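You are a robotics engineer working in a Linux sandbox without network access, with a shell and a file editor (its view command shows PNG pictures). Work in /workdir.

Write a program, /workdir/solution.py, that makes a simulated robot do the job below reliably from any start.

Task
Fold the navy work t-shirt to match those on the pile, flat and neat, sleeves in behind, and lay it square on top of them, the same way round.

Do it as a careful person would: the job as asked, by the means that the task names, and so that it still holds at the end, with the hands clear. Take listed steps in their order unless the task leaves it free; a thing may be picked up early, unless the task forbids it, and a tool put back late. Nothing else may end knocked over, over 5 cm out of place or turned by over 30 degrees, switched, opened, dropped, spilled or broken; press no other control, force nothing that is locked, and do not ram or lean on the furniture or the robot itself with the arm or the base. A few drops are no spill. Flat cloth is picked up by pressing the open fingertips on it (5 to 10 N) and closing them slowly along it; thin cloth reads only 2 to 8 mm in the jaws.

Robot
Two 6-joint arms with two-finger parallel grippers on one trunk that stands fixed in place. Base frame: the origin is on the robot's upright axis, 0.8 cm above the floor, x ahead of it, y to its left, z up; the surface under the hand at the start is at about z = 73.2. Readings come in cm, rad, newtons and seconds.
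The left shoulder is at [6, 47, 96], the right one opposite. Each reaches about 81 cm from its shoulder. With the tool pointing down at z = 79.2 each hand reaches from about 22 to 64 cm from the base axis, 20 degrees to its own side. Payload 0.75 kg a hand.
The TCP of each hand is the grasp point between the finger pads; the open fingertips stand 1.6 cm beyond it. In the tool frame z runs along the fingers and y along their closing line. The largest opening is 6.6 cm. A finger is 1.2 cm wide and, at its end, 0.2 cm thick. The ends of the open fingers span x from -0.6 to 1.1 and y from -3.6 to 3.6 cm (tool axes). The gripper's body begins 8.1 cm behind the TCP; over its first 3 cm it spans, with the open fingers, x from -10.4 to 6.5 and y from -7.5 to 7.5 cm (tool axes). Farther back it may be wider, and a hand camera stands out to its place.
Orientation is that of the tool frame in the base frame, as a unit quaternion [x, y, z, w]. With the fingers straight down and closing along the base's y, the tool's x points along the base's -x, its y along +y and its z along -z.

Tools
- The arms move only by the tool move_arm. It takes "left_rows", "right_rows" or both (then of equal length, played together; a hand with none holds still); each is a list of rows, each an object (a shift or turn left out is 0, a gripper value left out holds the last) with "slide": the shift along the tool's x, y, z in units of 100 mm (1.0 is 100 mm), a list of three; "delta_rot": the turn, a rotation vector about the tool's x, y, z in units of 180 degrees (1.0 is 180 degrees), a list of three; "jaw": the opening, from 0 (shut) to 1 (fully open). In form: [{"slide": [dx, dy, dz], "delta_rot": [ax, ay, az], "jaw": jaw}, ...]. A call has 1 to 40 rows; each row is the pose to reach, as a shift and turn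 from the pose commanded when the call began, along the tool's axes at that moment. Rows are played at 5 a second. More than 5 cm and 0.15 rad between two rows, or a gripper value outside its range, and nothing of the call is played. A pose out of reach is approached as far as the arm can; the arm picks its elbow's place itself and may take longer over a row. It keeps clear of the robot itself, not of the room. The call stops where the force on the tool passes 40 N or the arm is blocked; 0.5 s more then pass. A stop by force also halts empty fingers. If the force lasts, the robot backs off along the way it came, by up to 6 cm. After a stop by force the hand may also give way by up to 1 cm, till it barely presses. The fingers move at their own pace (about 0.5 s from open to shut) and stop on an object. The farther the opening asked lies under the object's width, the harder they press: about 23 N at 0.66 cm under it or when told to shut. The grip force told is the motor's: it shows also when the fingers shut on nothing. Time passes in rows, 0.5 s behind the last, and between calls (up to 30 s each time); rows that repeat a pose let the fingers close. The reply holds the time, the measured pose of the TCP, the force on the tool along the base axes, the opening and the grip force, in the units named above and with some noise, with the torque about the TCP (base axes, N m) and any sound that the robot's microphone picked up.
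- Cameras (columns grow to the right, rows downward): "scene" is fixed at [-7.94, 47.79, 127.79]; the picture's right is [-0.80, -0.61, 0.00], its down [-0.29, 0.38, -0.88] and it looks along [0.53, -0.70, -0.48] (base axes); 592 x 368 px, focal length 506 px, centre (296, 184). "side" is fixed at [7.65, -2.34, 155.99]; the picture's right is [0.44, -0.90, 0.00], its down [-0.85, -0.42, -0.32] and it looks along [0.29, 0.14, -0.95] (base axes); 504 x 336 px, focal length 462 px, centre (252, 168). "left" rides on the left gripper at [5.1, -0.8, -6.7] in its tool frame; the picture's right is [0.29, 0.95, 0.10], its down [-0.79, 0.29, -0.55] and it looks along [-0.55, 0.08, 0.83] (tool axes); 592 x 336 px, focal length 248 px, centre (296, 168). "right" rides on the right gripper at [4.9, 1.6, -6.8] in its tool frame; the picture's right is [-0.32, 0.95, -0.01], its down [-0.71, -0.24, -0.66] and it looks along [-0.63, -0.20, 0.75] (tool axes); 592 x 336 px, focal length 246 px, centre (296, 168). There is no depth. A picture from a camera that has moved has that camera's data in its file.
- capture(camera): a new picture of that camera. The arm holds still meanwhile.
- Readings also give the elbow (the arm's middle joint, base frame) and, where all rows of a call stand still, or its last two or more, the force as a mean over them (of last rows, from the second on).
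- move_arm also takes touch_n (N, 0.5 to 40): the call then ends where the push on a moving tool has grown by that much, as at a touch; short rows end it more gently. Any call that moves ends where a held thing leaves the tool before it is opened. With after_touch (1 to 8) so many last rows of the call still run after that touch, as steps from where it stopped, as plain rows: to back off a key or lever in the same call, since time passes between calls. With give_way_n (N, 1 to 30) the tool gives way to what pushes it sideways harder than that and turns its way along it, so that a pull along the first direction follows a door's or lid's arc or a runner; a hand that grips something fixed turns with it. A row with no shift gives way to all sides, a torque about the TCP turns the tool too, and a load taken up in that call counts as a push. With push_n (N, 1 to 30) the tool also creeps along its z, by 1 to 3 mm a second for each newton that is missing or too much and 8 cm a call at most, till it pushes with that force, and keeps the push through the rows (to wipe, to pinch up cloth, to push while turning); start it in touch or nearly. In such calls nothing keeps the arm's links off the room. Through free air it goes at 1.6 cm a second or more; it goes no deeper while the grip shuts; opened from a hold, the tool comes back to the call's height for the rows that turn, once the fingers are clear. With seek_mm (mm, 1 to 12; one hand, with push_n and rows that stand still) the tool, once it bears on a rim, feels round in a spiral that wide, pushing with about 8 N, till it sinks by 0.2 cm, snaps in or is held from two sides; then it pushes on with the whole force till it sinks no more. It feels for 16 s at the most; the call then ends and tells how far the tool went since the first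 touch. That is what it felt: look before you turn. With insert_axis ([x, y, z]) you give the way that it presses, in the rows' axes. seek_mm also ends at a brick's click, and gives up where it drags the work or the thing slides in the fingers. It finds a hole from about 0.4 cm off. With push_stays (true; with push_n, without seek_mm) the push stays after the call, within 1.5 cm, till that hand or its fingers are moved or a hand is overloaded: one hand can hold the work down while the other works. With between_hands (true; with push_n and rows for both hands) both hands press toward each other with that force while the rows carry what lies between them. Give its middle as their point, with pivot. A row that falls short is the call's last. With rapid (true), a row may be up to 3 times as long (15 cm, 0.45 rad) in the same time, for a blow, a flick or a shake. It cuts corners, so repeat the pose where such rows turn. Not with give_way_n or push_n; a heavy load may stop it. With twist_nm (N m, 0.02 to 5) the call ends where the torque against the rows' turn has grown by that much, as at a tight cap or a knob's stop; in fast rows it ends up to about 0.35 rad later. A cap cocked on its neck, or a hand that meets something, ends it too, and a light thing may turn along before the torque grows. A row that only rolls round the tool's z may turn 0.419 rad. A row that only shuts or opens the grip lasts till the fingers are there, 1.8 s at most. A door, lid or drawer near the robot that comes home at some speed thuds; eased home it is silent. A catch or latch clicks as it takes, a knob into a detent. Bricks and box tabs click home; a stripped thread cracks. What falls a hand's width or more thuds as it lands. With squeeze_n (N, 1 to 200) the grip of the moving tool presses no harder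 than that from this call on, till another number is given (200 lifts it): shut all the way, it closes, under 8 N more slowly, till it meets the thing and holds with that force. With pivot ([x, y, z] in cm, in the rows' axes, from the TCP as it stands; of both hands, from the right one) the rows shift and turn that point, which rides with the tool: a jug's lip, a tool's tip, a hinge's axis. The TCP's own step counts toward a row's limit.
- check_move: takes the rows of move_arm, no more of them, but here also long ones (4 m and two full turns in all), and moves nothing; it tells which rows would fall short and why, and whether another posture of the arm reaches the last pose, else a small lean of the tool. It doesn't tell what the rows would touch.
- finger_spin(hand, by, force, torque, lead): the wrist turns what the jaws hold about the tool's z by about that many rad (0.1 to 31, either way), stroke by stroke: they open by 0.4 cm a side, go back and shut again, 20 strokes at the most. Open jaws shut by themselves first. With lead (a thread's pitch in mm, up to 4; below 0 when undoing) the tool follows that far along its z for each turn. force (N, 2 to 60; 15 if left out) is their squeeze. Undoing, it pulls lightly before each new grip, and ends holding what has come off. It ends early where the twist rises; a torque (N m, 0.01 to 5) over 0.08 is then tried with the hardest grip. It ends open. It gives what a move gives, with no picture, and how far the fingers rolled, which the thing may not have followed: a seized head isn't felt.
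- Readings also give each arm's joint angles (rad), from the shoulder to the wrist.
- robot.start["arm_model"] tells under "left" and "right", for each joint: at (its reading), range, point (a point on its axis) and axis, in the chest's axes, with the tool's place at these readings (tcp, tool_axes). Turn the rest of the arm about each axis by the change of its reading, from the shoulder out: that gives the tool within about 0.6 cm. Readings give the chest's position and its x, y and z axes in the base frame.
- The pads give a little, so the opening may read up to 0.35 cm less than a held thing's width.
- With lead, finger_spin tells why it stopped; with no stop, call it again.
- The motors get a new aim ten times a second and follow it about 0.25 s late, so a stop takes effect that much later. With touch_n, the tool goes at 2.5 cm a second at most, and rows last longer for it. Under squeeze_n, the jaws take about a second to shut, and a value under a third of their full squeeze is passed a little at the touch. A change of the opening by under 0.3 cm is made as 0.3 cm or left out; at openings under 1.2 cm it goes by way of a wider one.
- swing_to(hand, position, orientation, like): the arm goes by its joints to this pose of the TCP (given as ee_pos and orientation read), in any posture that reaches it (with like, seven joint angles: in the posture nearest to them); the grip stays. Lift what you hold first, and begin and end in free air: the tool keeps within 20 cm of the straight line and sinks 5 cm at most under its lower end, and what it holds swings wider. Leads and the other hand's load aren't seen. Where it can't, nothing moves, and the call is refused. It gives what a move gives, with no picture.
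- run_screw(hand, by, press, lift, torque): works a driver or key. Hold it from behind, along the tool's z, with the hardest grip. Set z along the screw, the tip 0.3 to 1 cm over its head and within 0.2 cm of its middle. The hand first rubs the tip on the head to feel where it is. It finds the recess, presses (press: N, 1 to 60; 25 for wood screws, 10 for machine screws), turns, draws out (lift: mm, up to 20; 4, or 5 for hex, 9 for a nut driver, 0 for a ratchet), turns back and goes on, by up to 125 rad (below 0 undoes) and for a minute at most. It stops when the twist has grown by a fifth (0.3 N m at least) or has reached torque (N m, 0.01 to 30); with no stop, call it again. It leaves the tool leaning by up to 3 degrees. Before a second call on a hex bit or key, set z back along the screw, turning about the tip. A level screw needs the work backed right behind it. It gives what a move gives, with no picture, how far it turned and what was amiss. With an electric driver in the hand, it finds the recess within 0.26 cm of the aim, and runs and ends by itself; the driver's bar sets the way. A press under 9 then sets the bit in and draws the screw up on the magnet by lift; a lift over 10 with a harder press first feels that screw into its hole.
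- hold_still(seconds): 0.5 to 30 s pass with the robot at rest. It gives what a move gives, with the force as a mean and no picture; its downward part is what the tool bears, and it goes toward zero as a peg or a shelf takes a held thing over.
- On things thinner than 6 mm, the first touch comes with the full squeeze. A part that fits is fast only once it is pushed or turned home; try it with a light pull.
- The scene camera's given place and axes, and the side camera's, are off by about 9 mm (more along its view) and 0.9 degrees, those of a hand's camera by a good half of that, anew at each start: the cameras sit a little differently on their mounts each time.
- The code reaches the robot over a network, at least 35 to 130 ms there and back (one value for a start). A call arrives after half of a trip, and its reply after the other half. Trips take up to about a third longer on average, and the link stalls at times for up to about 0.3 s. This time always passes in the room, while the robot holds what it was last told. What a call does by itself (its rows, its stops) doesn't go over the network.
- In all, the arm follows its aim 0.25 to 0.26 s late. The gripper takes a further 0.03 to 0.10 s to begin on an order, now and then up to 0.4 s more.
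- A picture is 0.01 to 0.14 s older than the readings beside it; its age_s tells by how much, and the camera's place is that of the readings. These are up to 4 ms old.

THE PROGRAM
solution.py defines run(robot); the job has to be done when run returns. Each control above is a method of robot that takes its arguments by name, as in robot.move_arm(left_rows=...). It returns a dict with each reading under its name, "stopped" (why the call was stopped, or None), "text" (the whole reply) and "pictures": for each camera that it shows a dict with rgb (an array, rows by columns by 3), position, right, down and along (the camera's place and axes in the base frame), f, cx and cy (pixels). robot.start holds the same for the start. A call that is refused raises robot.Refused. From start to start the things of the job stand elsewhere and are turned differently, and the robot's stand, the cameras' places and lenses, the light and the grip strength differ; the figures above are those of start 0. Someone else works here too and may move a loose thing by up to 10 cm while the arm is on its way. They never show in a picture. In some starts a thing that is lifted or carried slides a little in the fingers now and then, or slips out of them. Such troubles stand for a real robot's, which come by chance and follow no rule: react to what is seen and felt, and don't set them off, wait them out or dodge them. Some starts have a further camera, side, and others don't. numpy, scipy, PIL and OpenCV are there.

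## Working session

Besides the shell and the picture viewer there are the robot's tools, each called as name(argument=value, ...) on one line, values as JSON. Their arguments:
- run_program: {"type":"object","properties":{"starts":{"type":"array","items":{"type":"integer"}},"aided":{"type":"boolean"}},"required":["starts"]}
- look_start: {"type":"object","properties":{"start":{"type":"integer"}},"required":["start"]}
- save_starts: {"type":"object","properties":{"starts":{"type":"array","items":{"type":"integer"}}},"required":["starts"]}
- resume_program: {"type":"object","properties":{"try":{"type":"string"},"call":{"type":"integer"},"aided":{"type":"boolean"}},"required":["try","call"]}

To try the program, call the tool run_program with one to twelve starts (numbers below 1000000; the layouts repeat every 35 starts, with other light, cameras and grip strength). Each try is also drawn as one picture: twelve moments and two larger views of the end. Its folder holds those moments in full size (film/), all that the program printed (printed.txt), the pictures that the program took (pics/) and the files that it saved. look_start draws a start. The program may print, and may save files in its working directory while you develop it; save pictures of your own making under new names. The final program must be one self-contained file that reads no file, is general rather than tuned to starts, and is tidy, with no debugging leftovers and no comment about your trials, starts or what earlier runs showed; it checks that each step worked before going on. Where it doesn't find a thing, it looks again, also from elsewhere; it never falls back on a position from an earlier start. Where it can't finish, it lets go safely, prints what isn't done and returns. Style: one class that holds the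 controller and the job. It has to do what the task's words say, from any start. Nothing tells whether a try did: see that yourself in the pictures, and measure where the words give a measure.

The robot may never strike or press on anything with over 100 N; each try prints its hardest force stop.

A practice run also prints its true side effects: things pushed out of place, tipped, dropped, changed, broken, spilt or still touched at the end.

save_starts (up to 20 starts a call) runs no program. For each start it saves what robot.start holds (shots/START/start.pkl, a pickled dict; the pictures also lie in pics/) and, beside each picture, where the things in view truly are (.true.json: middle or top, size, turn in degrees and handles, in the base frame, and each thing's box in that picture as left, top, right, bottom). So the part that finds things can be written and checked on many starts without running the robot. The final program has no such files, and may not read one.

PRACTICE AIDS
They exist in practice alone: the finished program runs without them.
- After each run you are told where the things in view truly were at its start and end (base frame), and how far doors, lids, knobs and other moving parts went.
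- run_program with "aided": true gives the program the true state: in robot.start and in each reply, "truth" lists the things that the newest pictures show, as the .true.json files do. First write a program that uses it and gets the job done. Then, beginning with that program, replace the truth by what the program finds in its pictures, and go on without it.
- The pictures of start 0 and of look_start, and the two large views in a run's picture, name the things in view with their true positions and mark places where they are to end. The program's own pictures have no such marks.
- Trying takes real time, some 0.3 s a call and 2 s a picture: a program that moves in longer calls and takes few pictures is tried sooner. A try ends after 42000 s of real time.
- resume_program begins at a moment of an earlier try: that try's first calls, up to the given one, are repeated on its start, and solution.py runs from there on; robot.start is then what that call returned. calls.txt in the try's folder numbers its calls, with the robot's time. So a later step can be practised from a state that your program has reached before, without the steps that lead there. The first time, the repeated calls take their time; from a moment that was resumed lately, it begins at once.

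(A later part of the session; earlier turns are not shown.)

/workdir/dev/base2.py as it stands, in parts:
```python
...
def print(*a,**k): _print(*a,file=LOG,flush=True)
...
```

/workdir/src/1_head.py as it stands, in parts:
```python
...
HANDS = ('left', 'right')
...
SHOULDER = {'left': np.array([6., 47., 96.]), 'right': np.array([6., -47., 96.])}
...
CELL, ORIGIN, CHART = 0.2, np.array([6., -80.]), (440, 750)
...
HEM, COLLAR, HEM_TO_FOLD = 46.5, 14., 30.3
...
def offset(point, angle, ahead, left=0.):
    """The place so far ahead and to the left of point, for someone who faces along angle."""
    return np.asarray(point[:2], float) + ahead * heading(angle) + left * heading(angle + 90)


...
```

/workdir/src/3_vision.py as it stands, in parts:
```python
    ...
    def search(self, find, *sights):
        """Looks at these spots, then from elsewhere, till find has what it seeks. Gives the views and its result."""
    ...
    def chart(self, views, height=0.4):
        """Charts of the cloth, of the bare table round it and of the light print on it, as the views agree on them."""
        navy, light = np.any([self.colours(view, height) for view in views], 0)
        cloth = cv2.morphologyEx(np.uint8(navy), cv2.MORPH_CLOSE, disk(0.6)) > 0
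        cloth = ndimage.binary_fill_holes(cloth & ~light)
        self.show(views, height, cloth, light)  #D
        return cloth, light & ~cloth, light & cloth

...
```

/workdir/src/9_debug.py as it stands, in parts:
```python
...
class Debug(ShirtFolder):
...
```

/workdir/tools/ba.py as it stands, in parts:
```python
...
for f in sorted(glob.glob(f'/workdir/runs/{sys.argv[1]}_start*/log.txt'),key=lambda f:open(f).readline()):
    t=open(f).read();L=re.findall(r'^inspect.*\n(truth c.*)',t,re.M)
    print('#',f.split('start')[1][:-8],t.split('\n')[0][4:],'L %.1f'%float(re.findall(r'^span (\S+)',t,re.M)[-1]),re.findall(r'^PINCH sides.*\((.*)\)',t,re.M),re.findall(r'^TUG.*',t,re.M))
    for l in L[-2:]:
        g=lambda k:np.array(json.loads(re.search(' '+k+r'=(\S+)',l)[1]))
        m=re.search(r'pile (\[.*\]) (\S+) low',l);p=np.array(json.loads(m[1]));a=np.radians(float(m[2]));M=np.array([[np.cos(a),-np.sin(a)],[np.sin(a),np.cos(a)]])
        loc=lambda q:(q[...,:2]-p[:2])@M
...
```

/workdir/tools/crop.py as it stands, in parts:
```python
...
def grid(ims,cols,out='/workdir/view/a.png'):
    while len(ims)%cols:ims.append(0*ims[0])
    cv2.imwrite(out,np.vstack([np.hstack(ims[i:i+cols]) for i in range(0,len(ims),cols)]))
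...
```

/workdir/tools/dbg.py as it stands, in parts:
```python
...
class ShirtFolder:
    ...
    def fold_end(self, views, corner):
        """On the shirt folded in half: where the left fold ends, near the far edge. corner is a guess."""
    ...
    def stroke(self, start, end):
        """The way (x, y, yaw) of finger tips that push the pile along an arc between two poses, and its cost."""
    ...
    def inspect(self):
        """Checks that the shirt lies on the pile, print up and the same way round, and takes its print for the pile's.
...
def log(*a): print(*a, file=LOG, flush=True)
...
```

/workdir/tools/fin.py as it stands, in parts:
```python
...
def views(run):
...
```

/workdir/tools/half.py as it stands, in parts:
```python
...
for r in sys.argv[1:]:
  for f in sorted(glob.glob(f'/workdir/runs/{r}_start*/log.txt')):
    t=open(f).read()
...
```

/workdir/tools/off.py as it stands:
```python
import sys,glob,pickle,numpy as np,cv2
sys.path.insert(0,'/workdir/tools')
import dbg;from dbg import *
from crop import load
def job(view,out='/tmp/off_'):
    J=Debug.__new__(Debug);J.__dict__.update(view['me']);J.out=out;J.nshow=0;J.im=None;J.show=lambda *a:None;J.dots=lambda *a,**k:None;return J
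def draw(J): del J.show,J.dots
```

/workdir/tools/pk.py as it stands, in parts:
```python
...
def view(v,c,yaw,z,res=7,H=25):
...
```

```bash
cd /workdir; python3 - <<'E'
import sys
sys.path.insert(0,'tools')
from fin import *
import pk,dbg;from crop import grid
dbg.log=lambda *a:None
ims=[]
for r,n in(('073_start461',(125,126,153)),('075_start475',(122,123,152))):
    J,V=views(r);D={v['n']:v for v in V}
    for v in V: v['me']={'errors':J.errors}
    corner=offset((32,-5),14,35.5,HEM/2);w=J.fold_end([D[n[0]],D[n[1]]],corner);print(w)
    im=pk.view(D[n[0]],np.r_[w,0],14,J.table+0.6,9,18);cv2.circle(im,(162,162),3,(0,0,255),-1);ims.append(im)
    ims.append(pk.view(D[n[2]],np.array([47,-22,0]),-55,J.table+5,6,27))
grid(ims,4)
E
```

```text
[63.65 16.9 ]
[62.88 17.75]
```

View /workdir/view/a.png

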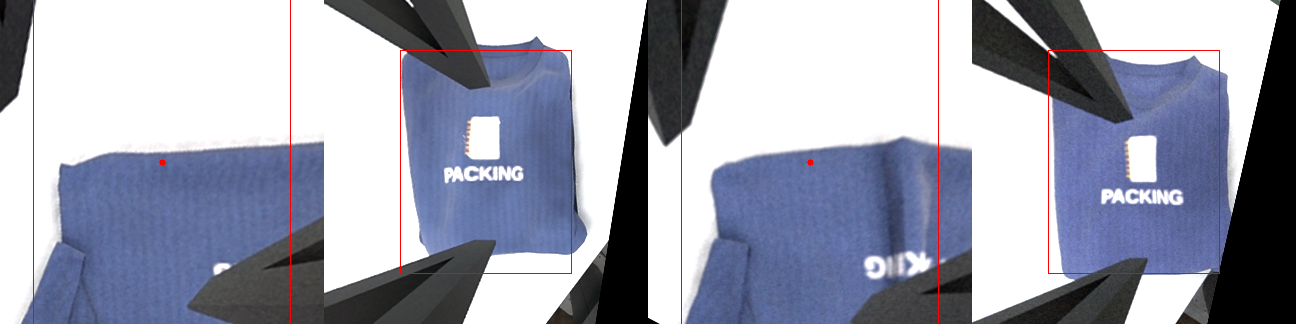

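```bash
cd /workdir; cat > tools/retd.py <<'E'
# retd.py RUNS: change of the packet's true corners by the return pushes
import sys,re,glob,json,numpy as np
np.set_printoptions(precision=1,suppress=True,sign=' ',linewidth=200)
def row(l):
    g=lambda k:np.array(json.loads(re.search(' '+k+r'=(\S+)',l)[1]))
    m=re.search(r'pile (\[.*\]) (\S+) low',l);p=np.array(json.loads(m[1]));a=np.radians(float(m[2]));M=np.array([[np.cos(a),-np.sin(a)],[np.sin(a),np.cos(a)]])
    c=(g('corners')[:,:2]-p[:2])@M;c=c[np.argsort(np.arctan2(c[:,1],c[:,0])%(2*np.pi))]
    return np.r_[c.ravel(),g('top_z')-p[2]]
D=[]
for r in sys.argv[1:]:
  for f in sorted(glob.glob(f'/workdir/runs/{r}_start*/log.txt')):
    t=open(f).read();a=re.findall(r'^inspect.*\n(truth c.*)',t,re.M);b=re.findall(r'^truth c.*',t.split('=== return')[-1],re.M)
    if not a or not b or '=== return' not in t: continue
    d=row(b[-1])-row(a[-1]);D.append(d);S=[]
    for l in re.findall(r'^stroke.*',t.split('=== return')[-1],re.M):
        n=np.array(re.findall(r'-?\d+\.\d*',l.replace('float64','')),float);an=np.radians(n[2]);S.append((n[6:8]-n[:2])@np.array([[np.cos(an),-np.sin(an)],[np.sin(an),np.cos(an)]]))
    if abs(d[:8]).max()>1.2 or d[8]>0.5: print(f[14:26],d,row(a[-1])[[2,4]],*[s.round().astype(int) for s in S])
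print(len(D),np.mean(D,0),np.std(D,0))
E
python3 tools/retd.py 057 058 061 062 066 069; sed -n '/=== return/,$p' runs/069_start440/log.txt | cut -c1-150 | head -8
```

```text
058_start347 [-0.3  0.1 -0.2 -0.5  1.1 -1.4  0.1 -0.2  0.2] [-16.2 -17.8] [-18   0] [-5 14]
058_start349 [ 0.1  0.   0.2 -0.3  0.7 -0.5  1.4  1.2  0. ] [-19.5 -16.9] [-18  -7] [-8 14] [  1 -14]
061_start304 [ 0.   0.3 -0.2  0.1 -0.9  1.6  0.3  0.1  0.1] [-16.1 -16.3] [-18  -6] [-7 14] [  3  14]
062_start325 [-0.1 -0.2  2.3  1.8  0.2 -0.2 -0.1 -0.1  0.1] [-18.9 -18.2] [-18   4] [-4 14] [-10  14] [  3 -14]
062_start348 [-1.7  0.2  0.2  0.3 -0.6  0.7  0.   0.5  0.5] [-20.3 -17.6] [-17  -9] [-8 14]
069_start443 [-0.4  0.1 -0.1 -0.3  0.4  0.1  0.3  0.   0.6] [-17.8 -18.6] [-18  -3] [-6 14] [-1 14]
70 [-0.  -0.  -0.1 -0.3  0.1 -0.2  0.2 -0.   0. ] [ 0.3  0.2  0.4  0.4  0.3  0.4  0.3  0.2  0.1]
=== return t=212.4 real=1926 #143
stroke (array([ 45.85, -22.95]), np.float64(-51.63711002587971)) (array([ 55.46, -36.88]), np.float64(-17.878692626953125)) [ 34.92  -8.38 -51.64  38.
[ 1928 t=216.1 #144] | r [31.9 -4.8 1.3] e=[ 0.2 -0.4 -0.4] ln=0 F=[0 0 1] w=6.57/0
[ 1986 t=220.0 #145] | r [ 38.1 -31. 0.8] e=[-0.6 -0. -0.9] ln=0 F=[ 2 3 -1] w=6.57/0
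[ 2009 t=221.8 #146] | r [ 32.9 -29.6 17. ] e=[-0.5 -0.4 -1. ] ln=0 F=[ 0 0 -2] w=6.57/0
[ 2011 t=223.6 #147] | r [ 40.6 -38.4 35.4] e=[-0.1 0.1 -0.6] ln=10 F=[-4 -1 -2] w=6.57/0
pile [ 57.51 -36.43] -17.7 fit 1.30
truth pile [56.8, -36.1, 76.0] -18.0 low 57.4 -36.4 74.0 -19.0
```

```bash
cd /workdir; python3 - <<'E'
import sys
sys.path.insert(0,'tools')
from fin import *
import fin,dbg;from crop import grid
dbg.log=lambda *a:None
ims=[]
class Stop(Exception):pass
def grab(J,V): raise Stop(J,V)
Debug.find_edge=grab
for r in('073_start469','075_start479','075_start474'):
    try: views(r)
    except Stop as e: J,V=e.args
    cloth,bare,m=J.chart(V,0.5);im=np.zeros((*cloth.shape,3),np.uint8);im[bare]=200;im[cloth]=(160,60,30);im[m]=255
    P=lambda p:tuple(np.rint((np.array(p[:2])-ORIGIN)/CELL).astype(int).tolist())
    for h in HANDS:
        for R,c in((59,(0,200,0)),(75,(0,0,255))): cv2.circle(im,P(SHOULDER[h]),int(R/CELL),c,2)
    cv2.line(im,P((18.2,-60)),P((18.2,60)),(0,255,255),2)
    ims.append(cv2.resize(im.transpose(1,0,2)[::-1,::-1],None,fx=.6,fy=.6,interpolation=cv2.INTER_AREA))
grid(ims,3)
E
```

```text
(no output)
```

View /workdir/view/a.png

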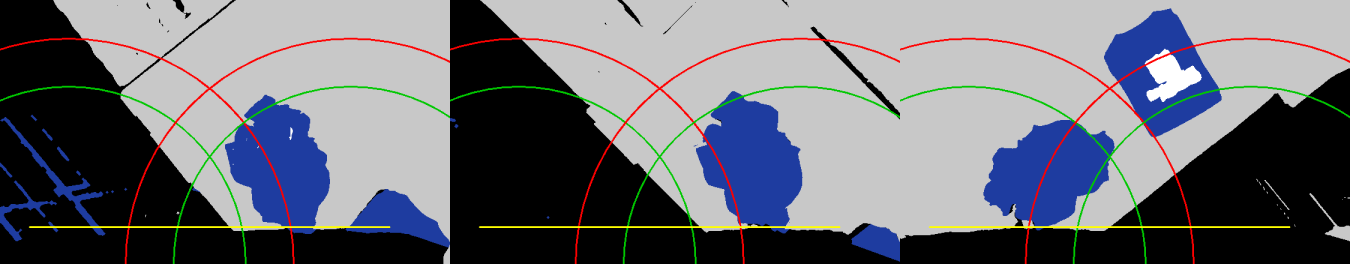

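run_program(starts=[484,485,486,487,488,489,490,491,492,493,494,495])

```text
start 484: the program ran to its end; ended at 269 s after 165 calls; force stops 0; side effects: none; picture: runs/077_start484/film.png
truly, at the start (base frame, cm): navy work t-shirt middle [42.0, 5.8, 76.2], its own corners (two of the hem, then the upper outer ends) [[30.6, -10.1, 74.6], [25.5, 19.1, 74.9], [46.6, 29.7, 74.9], [46.4, -12.7, 76.9]], the middle of its top edge [54.8, 10.8, 75.3], 32% lying open; folded work t-shirt middle [46.9, -39.2, 77.4], turned -83.0 degrees; folded work t-shirt middle [47.3, -39.5, 75.4], turned -85.0 degrees
truly, at the end (base frame, cm): navy work t-shirt middle [44.6, -38.7, 79.6], its own corners (two of the hem, then the upper outer ends) [[55.8, -33.2, 78.6], [57.4, -38.8, 78.8], [51.5, -31.8, 79.9], [53.5, -42.8, 78.5]], the middle of its top edge [63.1, -34.6, 78.6], 29% lying open; folded work t-shirt middle [45.6, -38.0, 77.4], turned -81.0 degrees; folded work t-shirt middle [46.3, -38.7, 75.4], turned -83.0 degrees

start 485: the program ran to its end; ended at 275 s after 161 calls; force stops 0; side effects: none; picture: runs/077_start485/film.png
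truly, at the start (base frame, cm): navy work t-shirt middle [46.3, 2.4, 74.9], its own corners (two of the hem, then the upper outer ends) [[33.7, -12.7, 73.3], [30.8, 16.9, 73.6], [52.6, 25.9, 73.6], [49.2, -16.4, 75.6]], the middle of its top edge [59.4, 6.5, 74.0], 32% lying open; folded work t-shirt middle [46.8, -39.7, 76.1], turned -102.0 degrees; folded work t-shirt middle [47.0, -40.8, 74.1], turned -105.0 degrees
truly, at the end (base frame, cm): navy work t-shirt middle [43.5, -37.5, 78.4], its own corners (two of the hem, then the upper outer ends) [[48.1, -41.1, 77.7], [52.7, -39.4, 79.2], [52.9, -40.0, 78.9], [50.7, -43.7, 77.2]], the middle of its top edge [63.2, -42.6, 77.3], 30% lying open; folded work t-shirt middle [45.8, -38.6, 76.1], turned -102.0 degrees; folded work t-shirt middle [46.8, -40.2, 74.1], turned -103.0 degrees

start 486: the program ran to its end; ended at 280 s after 163 calls; force stops 0; side effects: none; picture: runs/077_start486/film.png
truly, at the start (base frame, cm): navy work t-shirt middle [40.6, 7.6, 75.7], its own corners (two of the hem, then the upper outer ends) [[30.4, -9.2, 74.2], [23.1, 19.5, 74.4], [43.2, 31.8, 74.5], [46.4, -10.5, 76.4]], the middle of its top edge [52.9, 13.6, 74.8], 32% lying open; folded work t-shirt middle [48.7, -38.0, 76.9], turned -92.0 degrees; folded work t-shirt middle [49.2, -39.1, 74.9], turned -95.0 degrees
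truly, at the end (base frame, cm): navy work t-shirt middle [48.2, -37.5, 79.0], its own corners (two of the hem, then the upper outer ends) [[58.2, -36.8, 78.3], [61.6, -43.8, 78.1], [55.1, -36.8, 79.9], [54.2, -40.5, 78.3]], the middle of its top edge [63.0, -42.0, 78.4], 28% lying open; folded work t-shirt middle [48.9, -36.7, 76.9], turned -91.0 degrees; folded work t-shirt middle [50.2, -37.8, 74.9], turned -93.0 degrees; punch comb middle [51.8, 65.9, 77.5], turned -90.0 degrees

start 487: the program ran to its end; ended at 258 s after 151 calls; force stops 0; side effects: none; picture: runs/077_start487/film.png
truly, at the start (base frame, cm): navy work t-shirt middle [40.2, -5.1, 76.6], its own corners (two of the hem, then the upper outer ends) [[26.6, -19.3, 75.0], [25.7, 10.3, 75.3], [48.1, 17.8, 75.3], [41.9, -24.1, 77.3]], the middle of its top edge [53.5, -2.0, 75.7], 32% lying open; folded work t-shirt middle [56.4, -49.3, 77.8], turned -75.0 degrees; folded work t-shirt middle [56.9, -49.5, 75.8], turned -77.0 degrees
truly, at the end (base frame, cm): navy work t-shirt middle [54.1, -49.4, 80.0], its own corners (two of the hem, then the upper outer ends) [[64.2, -42.8, 78.9], [67.3, -48.8, 79.0], [64.9, -47.0, 80.2], [60.9, -52.8, 79.6]], the middle of its top edge [71.2, -44.0, 78.9], 29% lying open; punch comb middle [49.0, 60.4, 78.4], turned -88.0 degrees; folded work t-shirt middle [55.5, -48.7, 77.8], turned -74.0 degrees; folded work t-shirt middle [55.7, -49.2, 75.8], turned -76.0 degrees; punch comb middle [48.9, 65.2, 78.5], turned -88.0 degrees; punch comb middle [48.7, 70.0, 78.5], turned -88.0 degrees

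start 488: the program ran to its end; ended at 251 s after 147 calls; force stops 0; side effects: none; picture: runs/077_start488/film.png
truly, at the start (base frame, cm): navy work t-shirt middle [38.7, 17.9, 75.7], its own corners (two of the hem, then the upper outer ends) [[24.2, 4.7, 74.2], [25.4, 34.3, 74.5], [48.2, 40.2, 74.5], [39.0, -1.2, 76.4]], the middle of its top edge [52.3, 20.0, 74.9], 32% lying open; folded work t-shirt middle [48.7, -32.6, 77.0], turned -79.0 degrees; folded work t-shirt middle [49.2, -32.4, 74.9], turned -82.0 degrees
truly, at the end (base frame, cm): navy work t-shirt middle [49.8, -30.8, 79.1], its own corners (two of the hem, then the upper outer ends) [[59.5, -24.5, 79.2], [62.8, -32.9, 79.4], [57.7, -25.2, 78.9], [58.0, -33.1, 78.2]], the middle of its top edge [67.5, -28.5, 78.1], 29% lying open; folded work t-shirt middle [49.7, -30.9, 77.0], turned -78.0 degrees; folded work t-shirt middle [50.0, -30.8, 74.9], turned -81.0 degrees

start 489: the program ran to its end; ended at 251 s after 156 calls; force stops 0; side effects: none; picture: runs/077_start489/film.png
truly, at the start (base frame, cm): navy work t-shirt middle [43.3, 19.7, 75.7], its own corners (two of the hem, then the upper outer ends) [[28.3, 7.0, 74.1], [30.5, 36.6, 74.4], [53.5, 41.7, 74.4], [43.0, 0.7, 76.4]], the middle of its top edge [56.9, 21.5, 74.8], 31% lying open; folded work t-shirt middle [54.8, -33.8, 76.9], turned -89.0 degrees; folded work t-shirt middle [55.4, -34.7, 74.9], turned -92.0 degrees
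truly, at the end (base frame, cm): navy work t-shirt middle [52.3, -32.1, 79.0], its own corners (two of the hem, then the upper outer ends) [[62.8, -31.4, 79.0], [59.6, -41.8, 79.5], [59.7, -30.3, 79.3], [61.0, -37.6, 78.0]], the middle of its top edge [71.2, -31.8, 78.1], 29% lying open; folded work t-shirt middle [54.2, -32.4, 76.9], turned -91.0 degrees; folded work t-shirt middle [55.3, -33.7, 74.9], turned -92.0 degrees

start 490: the program ran to its end; ended at 293 s after 159 calls; force stops 0; side effects: none; picture: runs/077_start490/film.png
truly, at the start (base frame, cm): navy work t-shirt middle [36.8, 7.3, 76.2], its own corners (two of the hem, then the upper outer ends) [[23.5, -7.2, 74.6], [22.0, 22.5, 74.9], [44.1, 30.5, 74.9], [38.9, -11.6, 76.9]], the middle of its top edge [50.0, 10.8, 75.3], 32% lying open; folded work t-shirt middle [47.8, -39.8, 77.4], turned -90.0 degrees; folded work t-shirt middle [48.4, -41.1, 75.3], turned -92.0 degrees
truly, at the end (base frame, cm): navy work t-shirt middle [45.3, -37.8, 79.5], its own corners (two of the hem, then the upper outer ends) [[55.9, -35.2, 78.8], [58.3, -40.0, 78.6], [53.4, -33.9, 80.0], [51.8, -43.8, 78.5]], the middle of its top edge [64.1, -38.1, 78.5], 29% lying open; folded work t-shirt middle [47.4, -38.1, 77.4], turned -89.0 degrees; folded work t-shirt middle [47.8, -39.3, 75.3], turned -89.0 degrees; punch comb middle [43.0, 67.7, 78.0], turned -84.0 degrees

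start 491: the program ran to its end; ended at 271 s after 155 calls; force stops 0; side effects: none; picture: runs/077_start491/film.png
truly, at the start (base frame, cm): navy work t-shirt middle [46.6, 5.2, 76.0], its own corners (two of the hem, then the upper outer ends) [[31.0, -6.8, 74.4], [34.6, 22.6, 74.7], [57.9, 26.7, 74.7], [45.4, -13.8, 76.7]], the middle of its top edge [60.3, 6.3, 75.1], 32% lying open
truly, at the end (base frame, cm): navy work t-shirt middle [57.5, -38.7, 79.6], its own corners (two of the hem, then the upper outer ends) [[60.8, -45.3, 78.6], [68.8, -42.3, 79.5], [66.1, -37.6, 79.6], [68.2, -41.3, 79.1]], the middle of its top edge [78.1, -37.8, 78.4], 29% lying open; folded work t-shirt middle [60.0, -39.9, 77.2], turned -84.0 degrees; folded work t-shirt middle [60.4, -40.3, 75.2], turned -85.0 degrees

start 492: the program ran to its end; ended at 268 s after 155 calls; force stops 0; side effects: none; picture: runs/077_start492/film.png
truly, at the start (base frame, cm): navy work t-shirt middle [32.5, 6.1, 76.0], its own corners (two of the hem, then the upper outer ends) [[17.5, -6.7, 74.4], [19.6, 22.9, 74.7], [42.6, 28.2, 74.7], [32.2, -12.9, 76.7]], the middle of its top edge [46.0, 7.9, 75.1], 32% lying open
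truly, at the end (base frame, cm): navy work t-shirt middle [43.5, -45.9, 79.5], its own corners (two of the hem, then the upper outer ends) [[53.1, -43.7, 80.4], [55.4, -49.7, 79.2], [51.8, -43.3, 80.5], [54.3, -51.1, 78.4]], the middle of its top edge [60.9, -44.4, 78.3], 27% lying open; folded work t-shirt middle [44.1, -44.7, 77.2], turned -85.0 degrees; folded work t-shirt middle [44.7, -45.4, 75.1], turned -89.0 degrees

start 493: the program ran to its end; ended at 260 s after 148 calls; force stops 0; side effects: none; picture: runs/077_start493/film.png
truly, at the start (base frame, cm): navy work t-shirt middle [35.2, 6.4, 75.7], its own corners (two of the hem, then the upper outer ends) [[22.8, -8.9, 74.1], [19.6, 20.6, 74.4], [41.2, 29.9, 74.4], [38.4, -12.5, 76.4]], the middle of its top edge [48.3, 10.5, 74.8], 32% lying open; folded work t-shirt middle [49.1, -37.3, 76.9], turned -84.0 degrees; folded work t-shirt middle [49.8, -37.9, 74.8], turned -86.0 degrees
truly, at the end (base frame, cm): navy work t-shirt middle [47.6, -36.7, 79.0], its own corners (two of the hem, then the upper outer ends) [[57.7, -32.7, 78.6], [61.0, -39.4, 78.0], [52.9, -34.2, 79.6], [56.9, -40.3, 77.9]], the middle of its top edge [66.1, -34.1, 78.0], 29% lying open; folded work t-shirt middle [47.9, -35.8, 76.9], turned -83.0 degrees; folded work t-shirt middle [48.9, -36.4, 74.8], turned -84.0 degrees

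start 494: the program ran to its end; ended at 306 s after 175 calls; force stops 0; side effects: none; picture: runs/077_start494/film.png
truly, at the start (base frame, cm): navy work t-shirt middle [46.4, 0.4, 76.2], its own corners (two of the hem, then the upper outer ends) [[29.6, -10.0, 74.6], [36.2, 19.0, 74.9], [59.7, 20.6, 74.9], [43.2, -18.4, 76.9]], the middle of its top edge [60.1, 0.1, 75.3], 32% lying open
truly, at the end (base frame, cm): navy work t-shirt middle [46.4, -45.9, 79.8], its own corners (two of the hem, then the upper outer ends) [[53.2, -46.6, 80.4], [57.8, -47.9, 80.2], [57.7, -46.4, 79.5], [51.7, -52.2, 79.2]], the middle of its top edge [66.3, -42.7, 78.6], 29% lying open; folded work t-shirt middle [49.0, -46.6, 77.4], turned -80.0 degrees; folded work t-shirt middle [50.1, -47.2, 75.4], turned -83.0 degrees

start 495: the program ran to its end; ended at 239 s after 138 calls; force stops 0; side effects: none; picture: runs/077_start495/film.png
truly, at the start (base frame, cm): navy work t-shirt middle [43.7, -2.8, 76.0], its own corners (two of the hem, then the upper outer ends) [[27.9, -14.5, 74.4], [32.0, 14.9, 74.7], [55.3, 18.6, 74.7], [42.2, -21.8, 76.7]], the middle of its top edge [57.4, -1.9, 75.1], 31% lying open; folded work t-shirt middle [52.5, -50.9, 77.2], turned -97.0 degrees; folded work t-shirt middle [52.8, -51.7, 75.1], turned -99.0 degrees
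truly, at the end (base frame, cm): navy work t-shirt middle [50.4, -52.2, 79.2], its own corners (two of the hem, then the upper outer ends) [[63.1, -49.5, 78.7], [62.4, -57.4, 78.3], [56.8, -49.8, 80.5], [57.0, -58.5, 78.7]], the middle of its top edge [68.9, -55.5, 78.3], 29% lying open; folded work t-shirt middle [51.3, -52.1, 77.2], turned -98.0 degrees; punch comb middle [48.4, 60.8, 77.8], turned -87.0 degrees; folded work t-shirt middle [52.2, -53.1, 75.1], turned -99.0 degrees; punch comb middle [48.1, 65.6, 77.9], turned -87.0 degrees
```

```bash
cd /workdir && cmp solution.py old/final_073.py && echo same && cat tools/finpk.py && ls | head -50
```

```text
same
# finpk.py RUN "start x y z yaw;..." : packet at the end of final-build runs in the true pile's frame
import sys
sys.path.insert(0,'/workdir/tools')
from fin import *
import pk;from crop import grid
dbg.log=lambda *a:None
def edges(J,V,c,yaw,h):
    cloth,bare,marks=J.chart(V,h);line=J.outline(cloth);line=line[sample(cv2.dilate(np.uint8(bare),disk(1.0)),line)>0];p=local(line,c,yaw)
    def med(m,k): return np.median(p[m,k]) if m.sum()>2 else np.nan
    x,y=p.T;o=[med((abs(x-a)<3)&(y*s>8)&(y*s<20),1) for s in (1,-1) for a in (10,0,-11)]+[med((abs(y-a)<3)&(x<-10),0) for a in (9,-9)]+[x[(abs(y-a)<5)&(x<25)].max(initial=0) or np.nan for a in (7,-7)]
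    m,a,f=J.match([(marks,J.print)],c,yaw,0.7)
    return np.r_[o,local(m,c,yaw),a-yaw]
ims=[];print('      left(col mid fold)  right(col mid fold) bottom(l r) tips(l r) print x y a')
for t in sys.argv[2].split(';'):
    s,*p=t.split();p=np.array(p,float);J,V=views(f'{sys.argv[1]}_start{s}');v=V[-1];v['me']={'errors':J.errors}
    print(s.rjust(4),' '.join('%5.1f'%x for x in edges(J,[v],p[:2],p[3]+90,p[2]+2.2-J.table)))
    im=pk.view(v,p,p[3]+90,p[2]+2.2);cv2.putText(im,s,(2,12),0,0.45,(0,0,255),1);ims.append(im)
grid(ims,4)
__pycache__
dev
old
pics
runs
shots
solution.py
src
start0
tools
view
```

save_starts(starts=[484,485,486,487,488,489,490,491,492,493,494,495])

```text
shots/484: start.pkl, pics/000_scene.true.json, pics/000_right.true.json, pics/000_left.true.json, pics/000_side.true.json
shots/485: start.pkl, pics/000_scene.true.json, pics/000_right.true.json, pics/000_left.true.json, pics/000_side.true.json
shots/486: start.pkl, pics/000_scene.true.json, pics/000_right.true.json, pics/000_left.true.json, pics/000_side.true.json
shots/487: start.pkl, pics/000_scene.true.json, pics/000_right.true.json, pics/000_left.true.json, pics/000_side.true.json
shots/488: start.pkl, pics/000_scene.true.json, pics/000_right.true.json, pics/000_left.true.json, pics/000_side.true.json
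shots/489: start.pkl, pics/000_scene.true.json, pics/000_right.true.json, pics/000_left.true.json, pics/000_side.true.json
shots/490: start.pkl, pics/000_scene.true.json, pics/000_right.true.json, pics/000_left.true.json, pics/000_side.true.json
shots/491: start.pkl, pics/000_scene.true.json, pics/000_right.true.json, pics/000_left.true.json, pics/000_side.true.json
shots/492: start.pkl, pics/000_scene.true.json, pics/000_right.true.json, pics/000_left.true.json, pics/000_side.true.json
shots/493: start.pkl, pics/000_scene.true.json, pics/000_right.true.json, pics/000_left.true.json, pics/000_side.true.json
shots/494: start.pkl, pics/000_scene.true.json, pics/000_right.true.json, pics/000_left.true.json, pics/000_side.true.json
shots/495: start.pkl, pics/000_scene.true.json, pics/000_right.true.json, pics/000_left.true.json, pics/000_side.true.json
```

```bash
cd /workdir && python3 tools/finpk.py 077 "484 45.6 -38.0 77.4 -81;485 45.8 -38.6 76.1 -102;486 48.9 -36.7 76.9 -91;487 55.5 -48.7 77.8 -74;488 49.7 -30.9 77.0 -78;489 54.2 -32.4 76.9 -91;490 47.4 -38.1 77.4 -89;491 60.0 -39.9 77.2 -84;492 44.1 -44.7 77.2 -85;493 47.9 -35.8 76.9 -83;494 49.0 -46.6 77.4 -80;495 51.3 -52.1 77.2 -98"; ls runs | tail -14
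```

```text
      left(col mid fold)  right(col mid fold) bottom(l r) tips(l r) print x y a
 484   nan   nan  12.7 -13.5 -13.4 -13.9 -18.8 -18.2  17.7  18.3   1.2   0.3   5.9
 485   nan  13.6  14.1 -13.9 -14.0 -13.3   nan   nan  18.3  17.3   1.6   0.3  -3.9
 486  12.7   nan  13.7 -15.5 -14.8 -15.1 -17.8 -18.1  15.2  16.7   0.8  -1.1  -2.5
 487  14.0  13.4  12.8 -14.9 -13.8 -13.7 -17.4 -16.9  15.7  17.8   1.4  -0.3   1.3
 488  14.7   nan  13.4 -13.4 -13.2 -12.6 -17.4 -18.1  17.5  17.4   2.3   0.2  -1.8
 489  15.5   nan  13.8 -14.0 -14.0 -14.3 -18.9 -17.7  17.9  17.6   2.4   1.6  -7.7
 490  14.1   nan  13.9 -13.2 -13.1 -12.9 -18.3 -18.0  17.7  17.2   1.6   0.6  10.0
 491  13.3   9.3  14.5 -14.2 -13.9 -13.5   nan -18.4  19.0  18.2   4.2   2.0   1.7
 492   nan  12.2  12.3 -15.3 -14.6 -14.7 -16.8 -17.8  19.6  17.4   2.3  -1.0  -9.5
 493  14.2   nan  12.4 -14.1 -14.6 -15.7 -18.0 -18.0  18.5  18.4   2.0  -0.6   2.4
 494  13.3  10.2   nan -14.5 -14.0 -13.5   nan -18.0  18.5   nan   3.2   2.5  -9.7
 495   nan  12.7  12.8 -14.2 -13.7 -14.3 -17.5 -17.8  18.8  17.5   1.4   0.2  -3.6
075_start482
075_start483
077_start484
077_start485
077_start486
077_start487
077_start488
077_start489
077_start490
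077_start491
077_start492
077_start493
077_start494
077_start495
```

View /workdir/view/a.png

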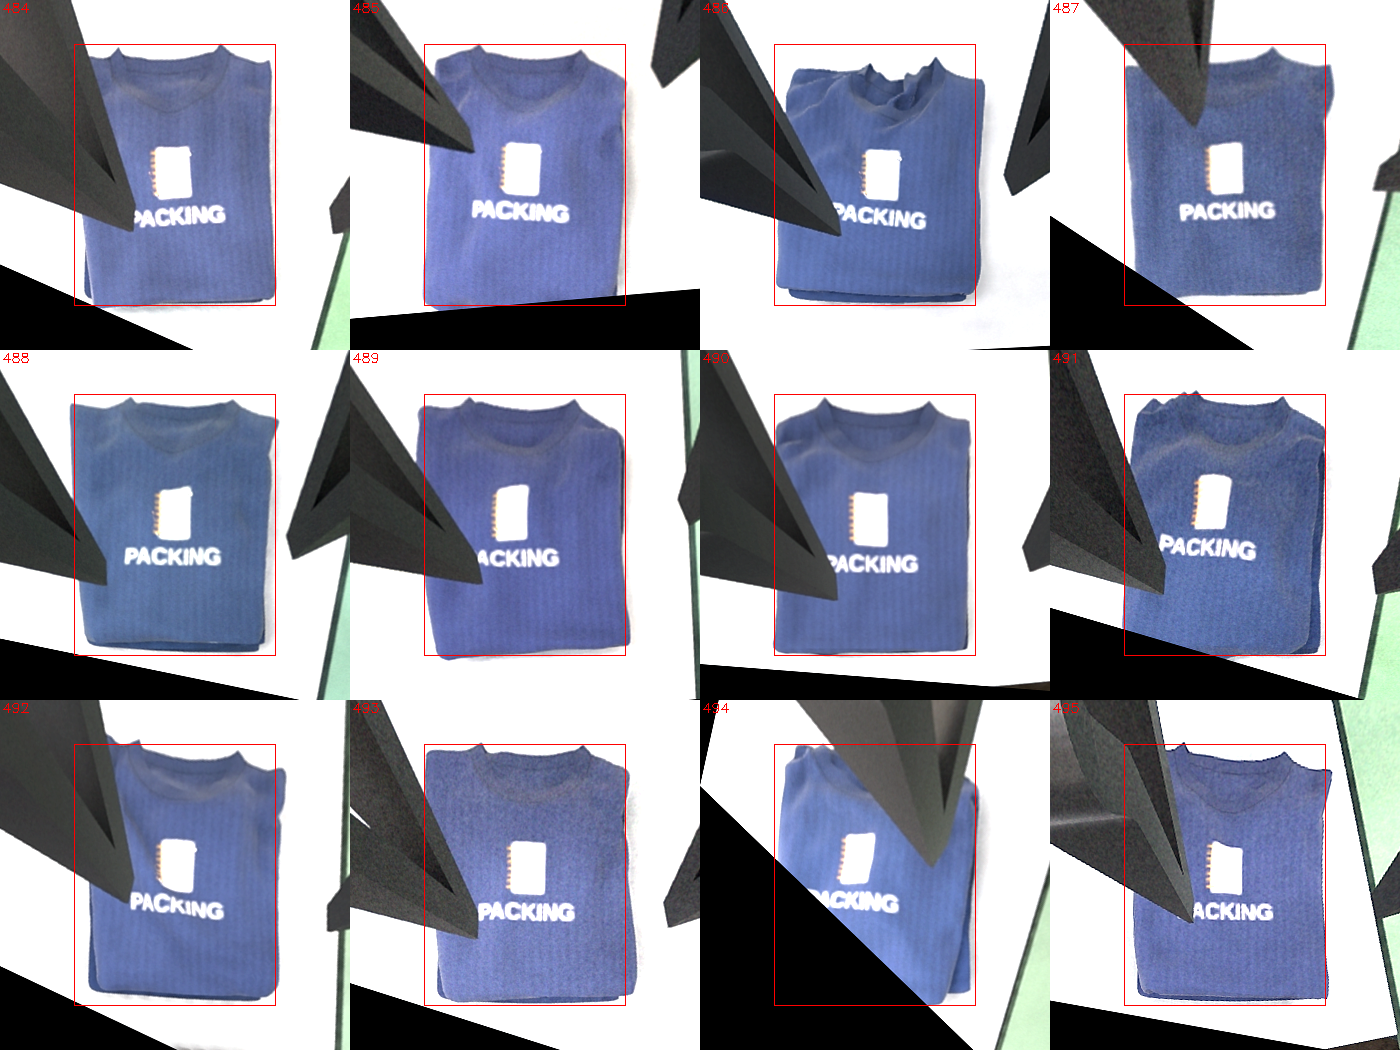

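```bash
cd /workdir && ls runs/077_start491 runs/077_start491/film runs/077_start491/pics | head -100
```

```text
runs/077_start491:
cal.pkl
calls.txt
film
film.png
pics
printed.txt
solution.py

runs/077_start491/film:
00_0s.png
01_15s.png
02_33s.png
03_51s.png
04_67s.png
05_85s.png
06_100s.png
07_127s.png
08_151s.png
09_192s.png
10_233s.png
11_271s.png

runs/077_start491/pics:
000_left.json
000_left.png
000_right.json
000_right.png
000_scene.json
000_scene.png
000_side.json
000_side.png
002_left.json
002_left.png
004_right.json
004_right.png
005_scene.json
005_scene.png
006_side.json
006_side.png
008_left.json
008_left.png
010_left.json
010_left.png
012_left.json
012_left.png
015_left.json
015_left.png
017_left.json
017_left.png
019_left.json
019_left.png
021_right.json
021_right.png
024_right.json
024_right.png
026_right.json
026_right.png
028_right.json
028_right.png
030_right.json
030_right.png
033_right.json
033_right.png
056_right.json
056_right.png
059_left.json
059_left.png
060_right.json
060_right.png
062_left.json
062_left.png
063_right.json
063_right.png
065_left.json
065_left.png
066_right.json
066_right.png
080_left.json
080_left.png
081_right.json
081_right.png
083_left.json
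083_left.png
084_right.json
084_right.png
086_left.json
086_left.png
087_right.json
087_right.png
099_left.json
099_left.png
100_right.json
100_right.png
103_right.json
103_right.png
112_right.json
112_right.png
119_right.json
119_right.png
```

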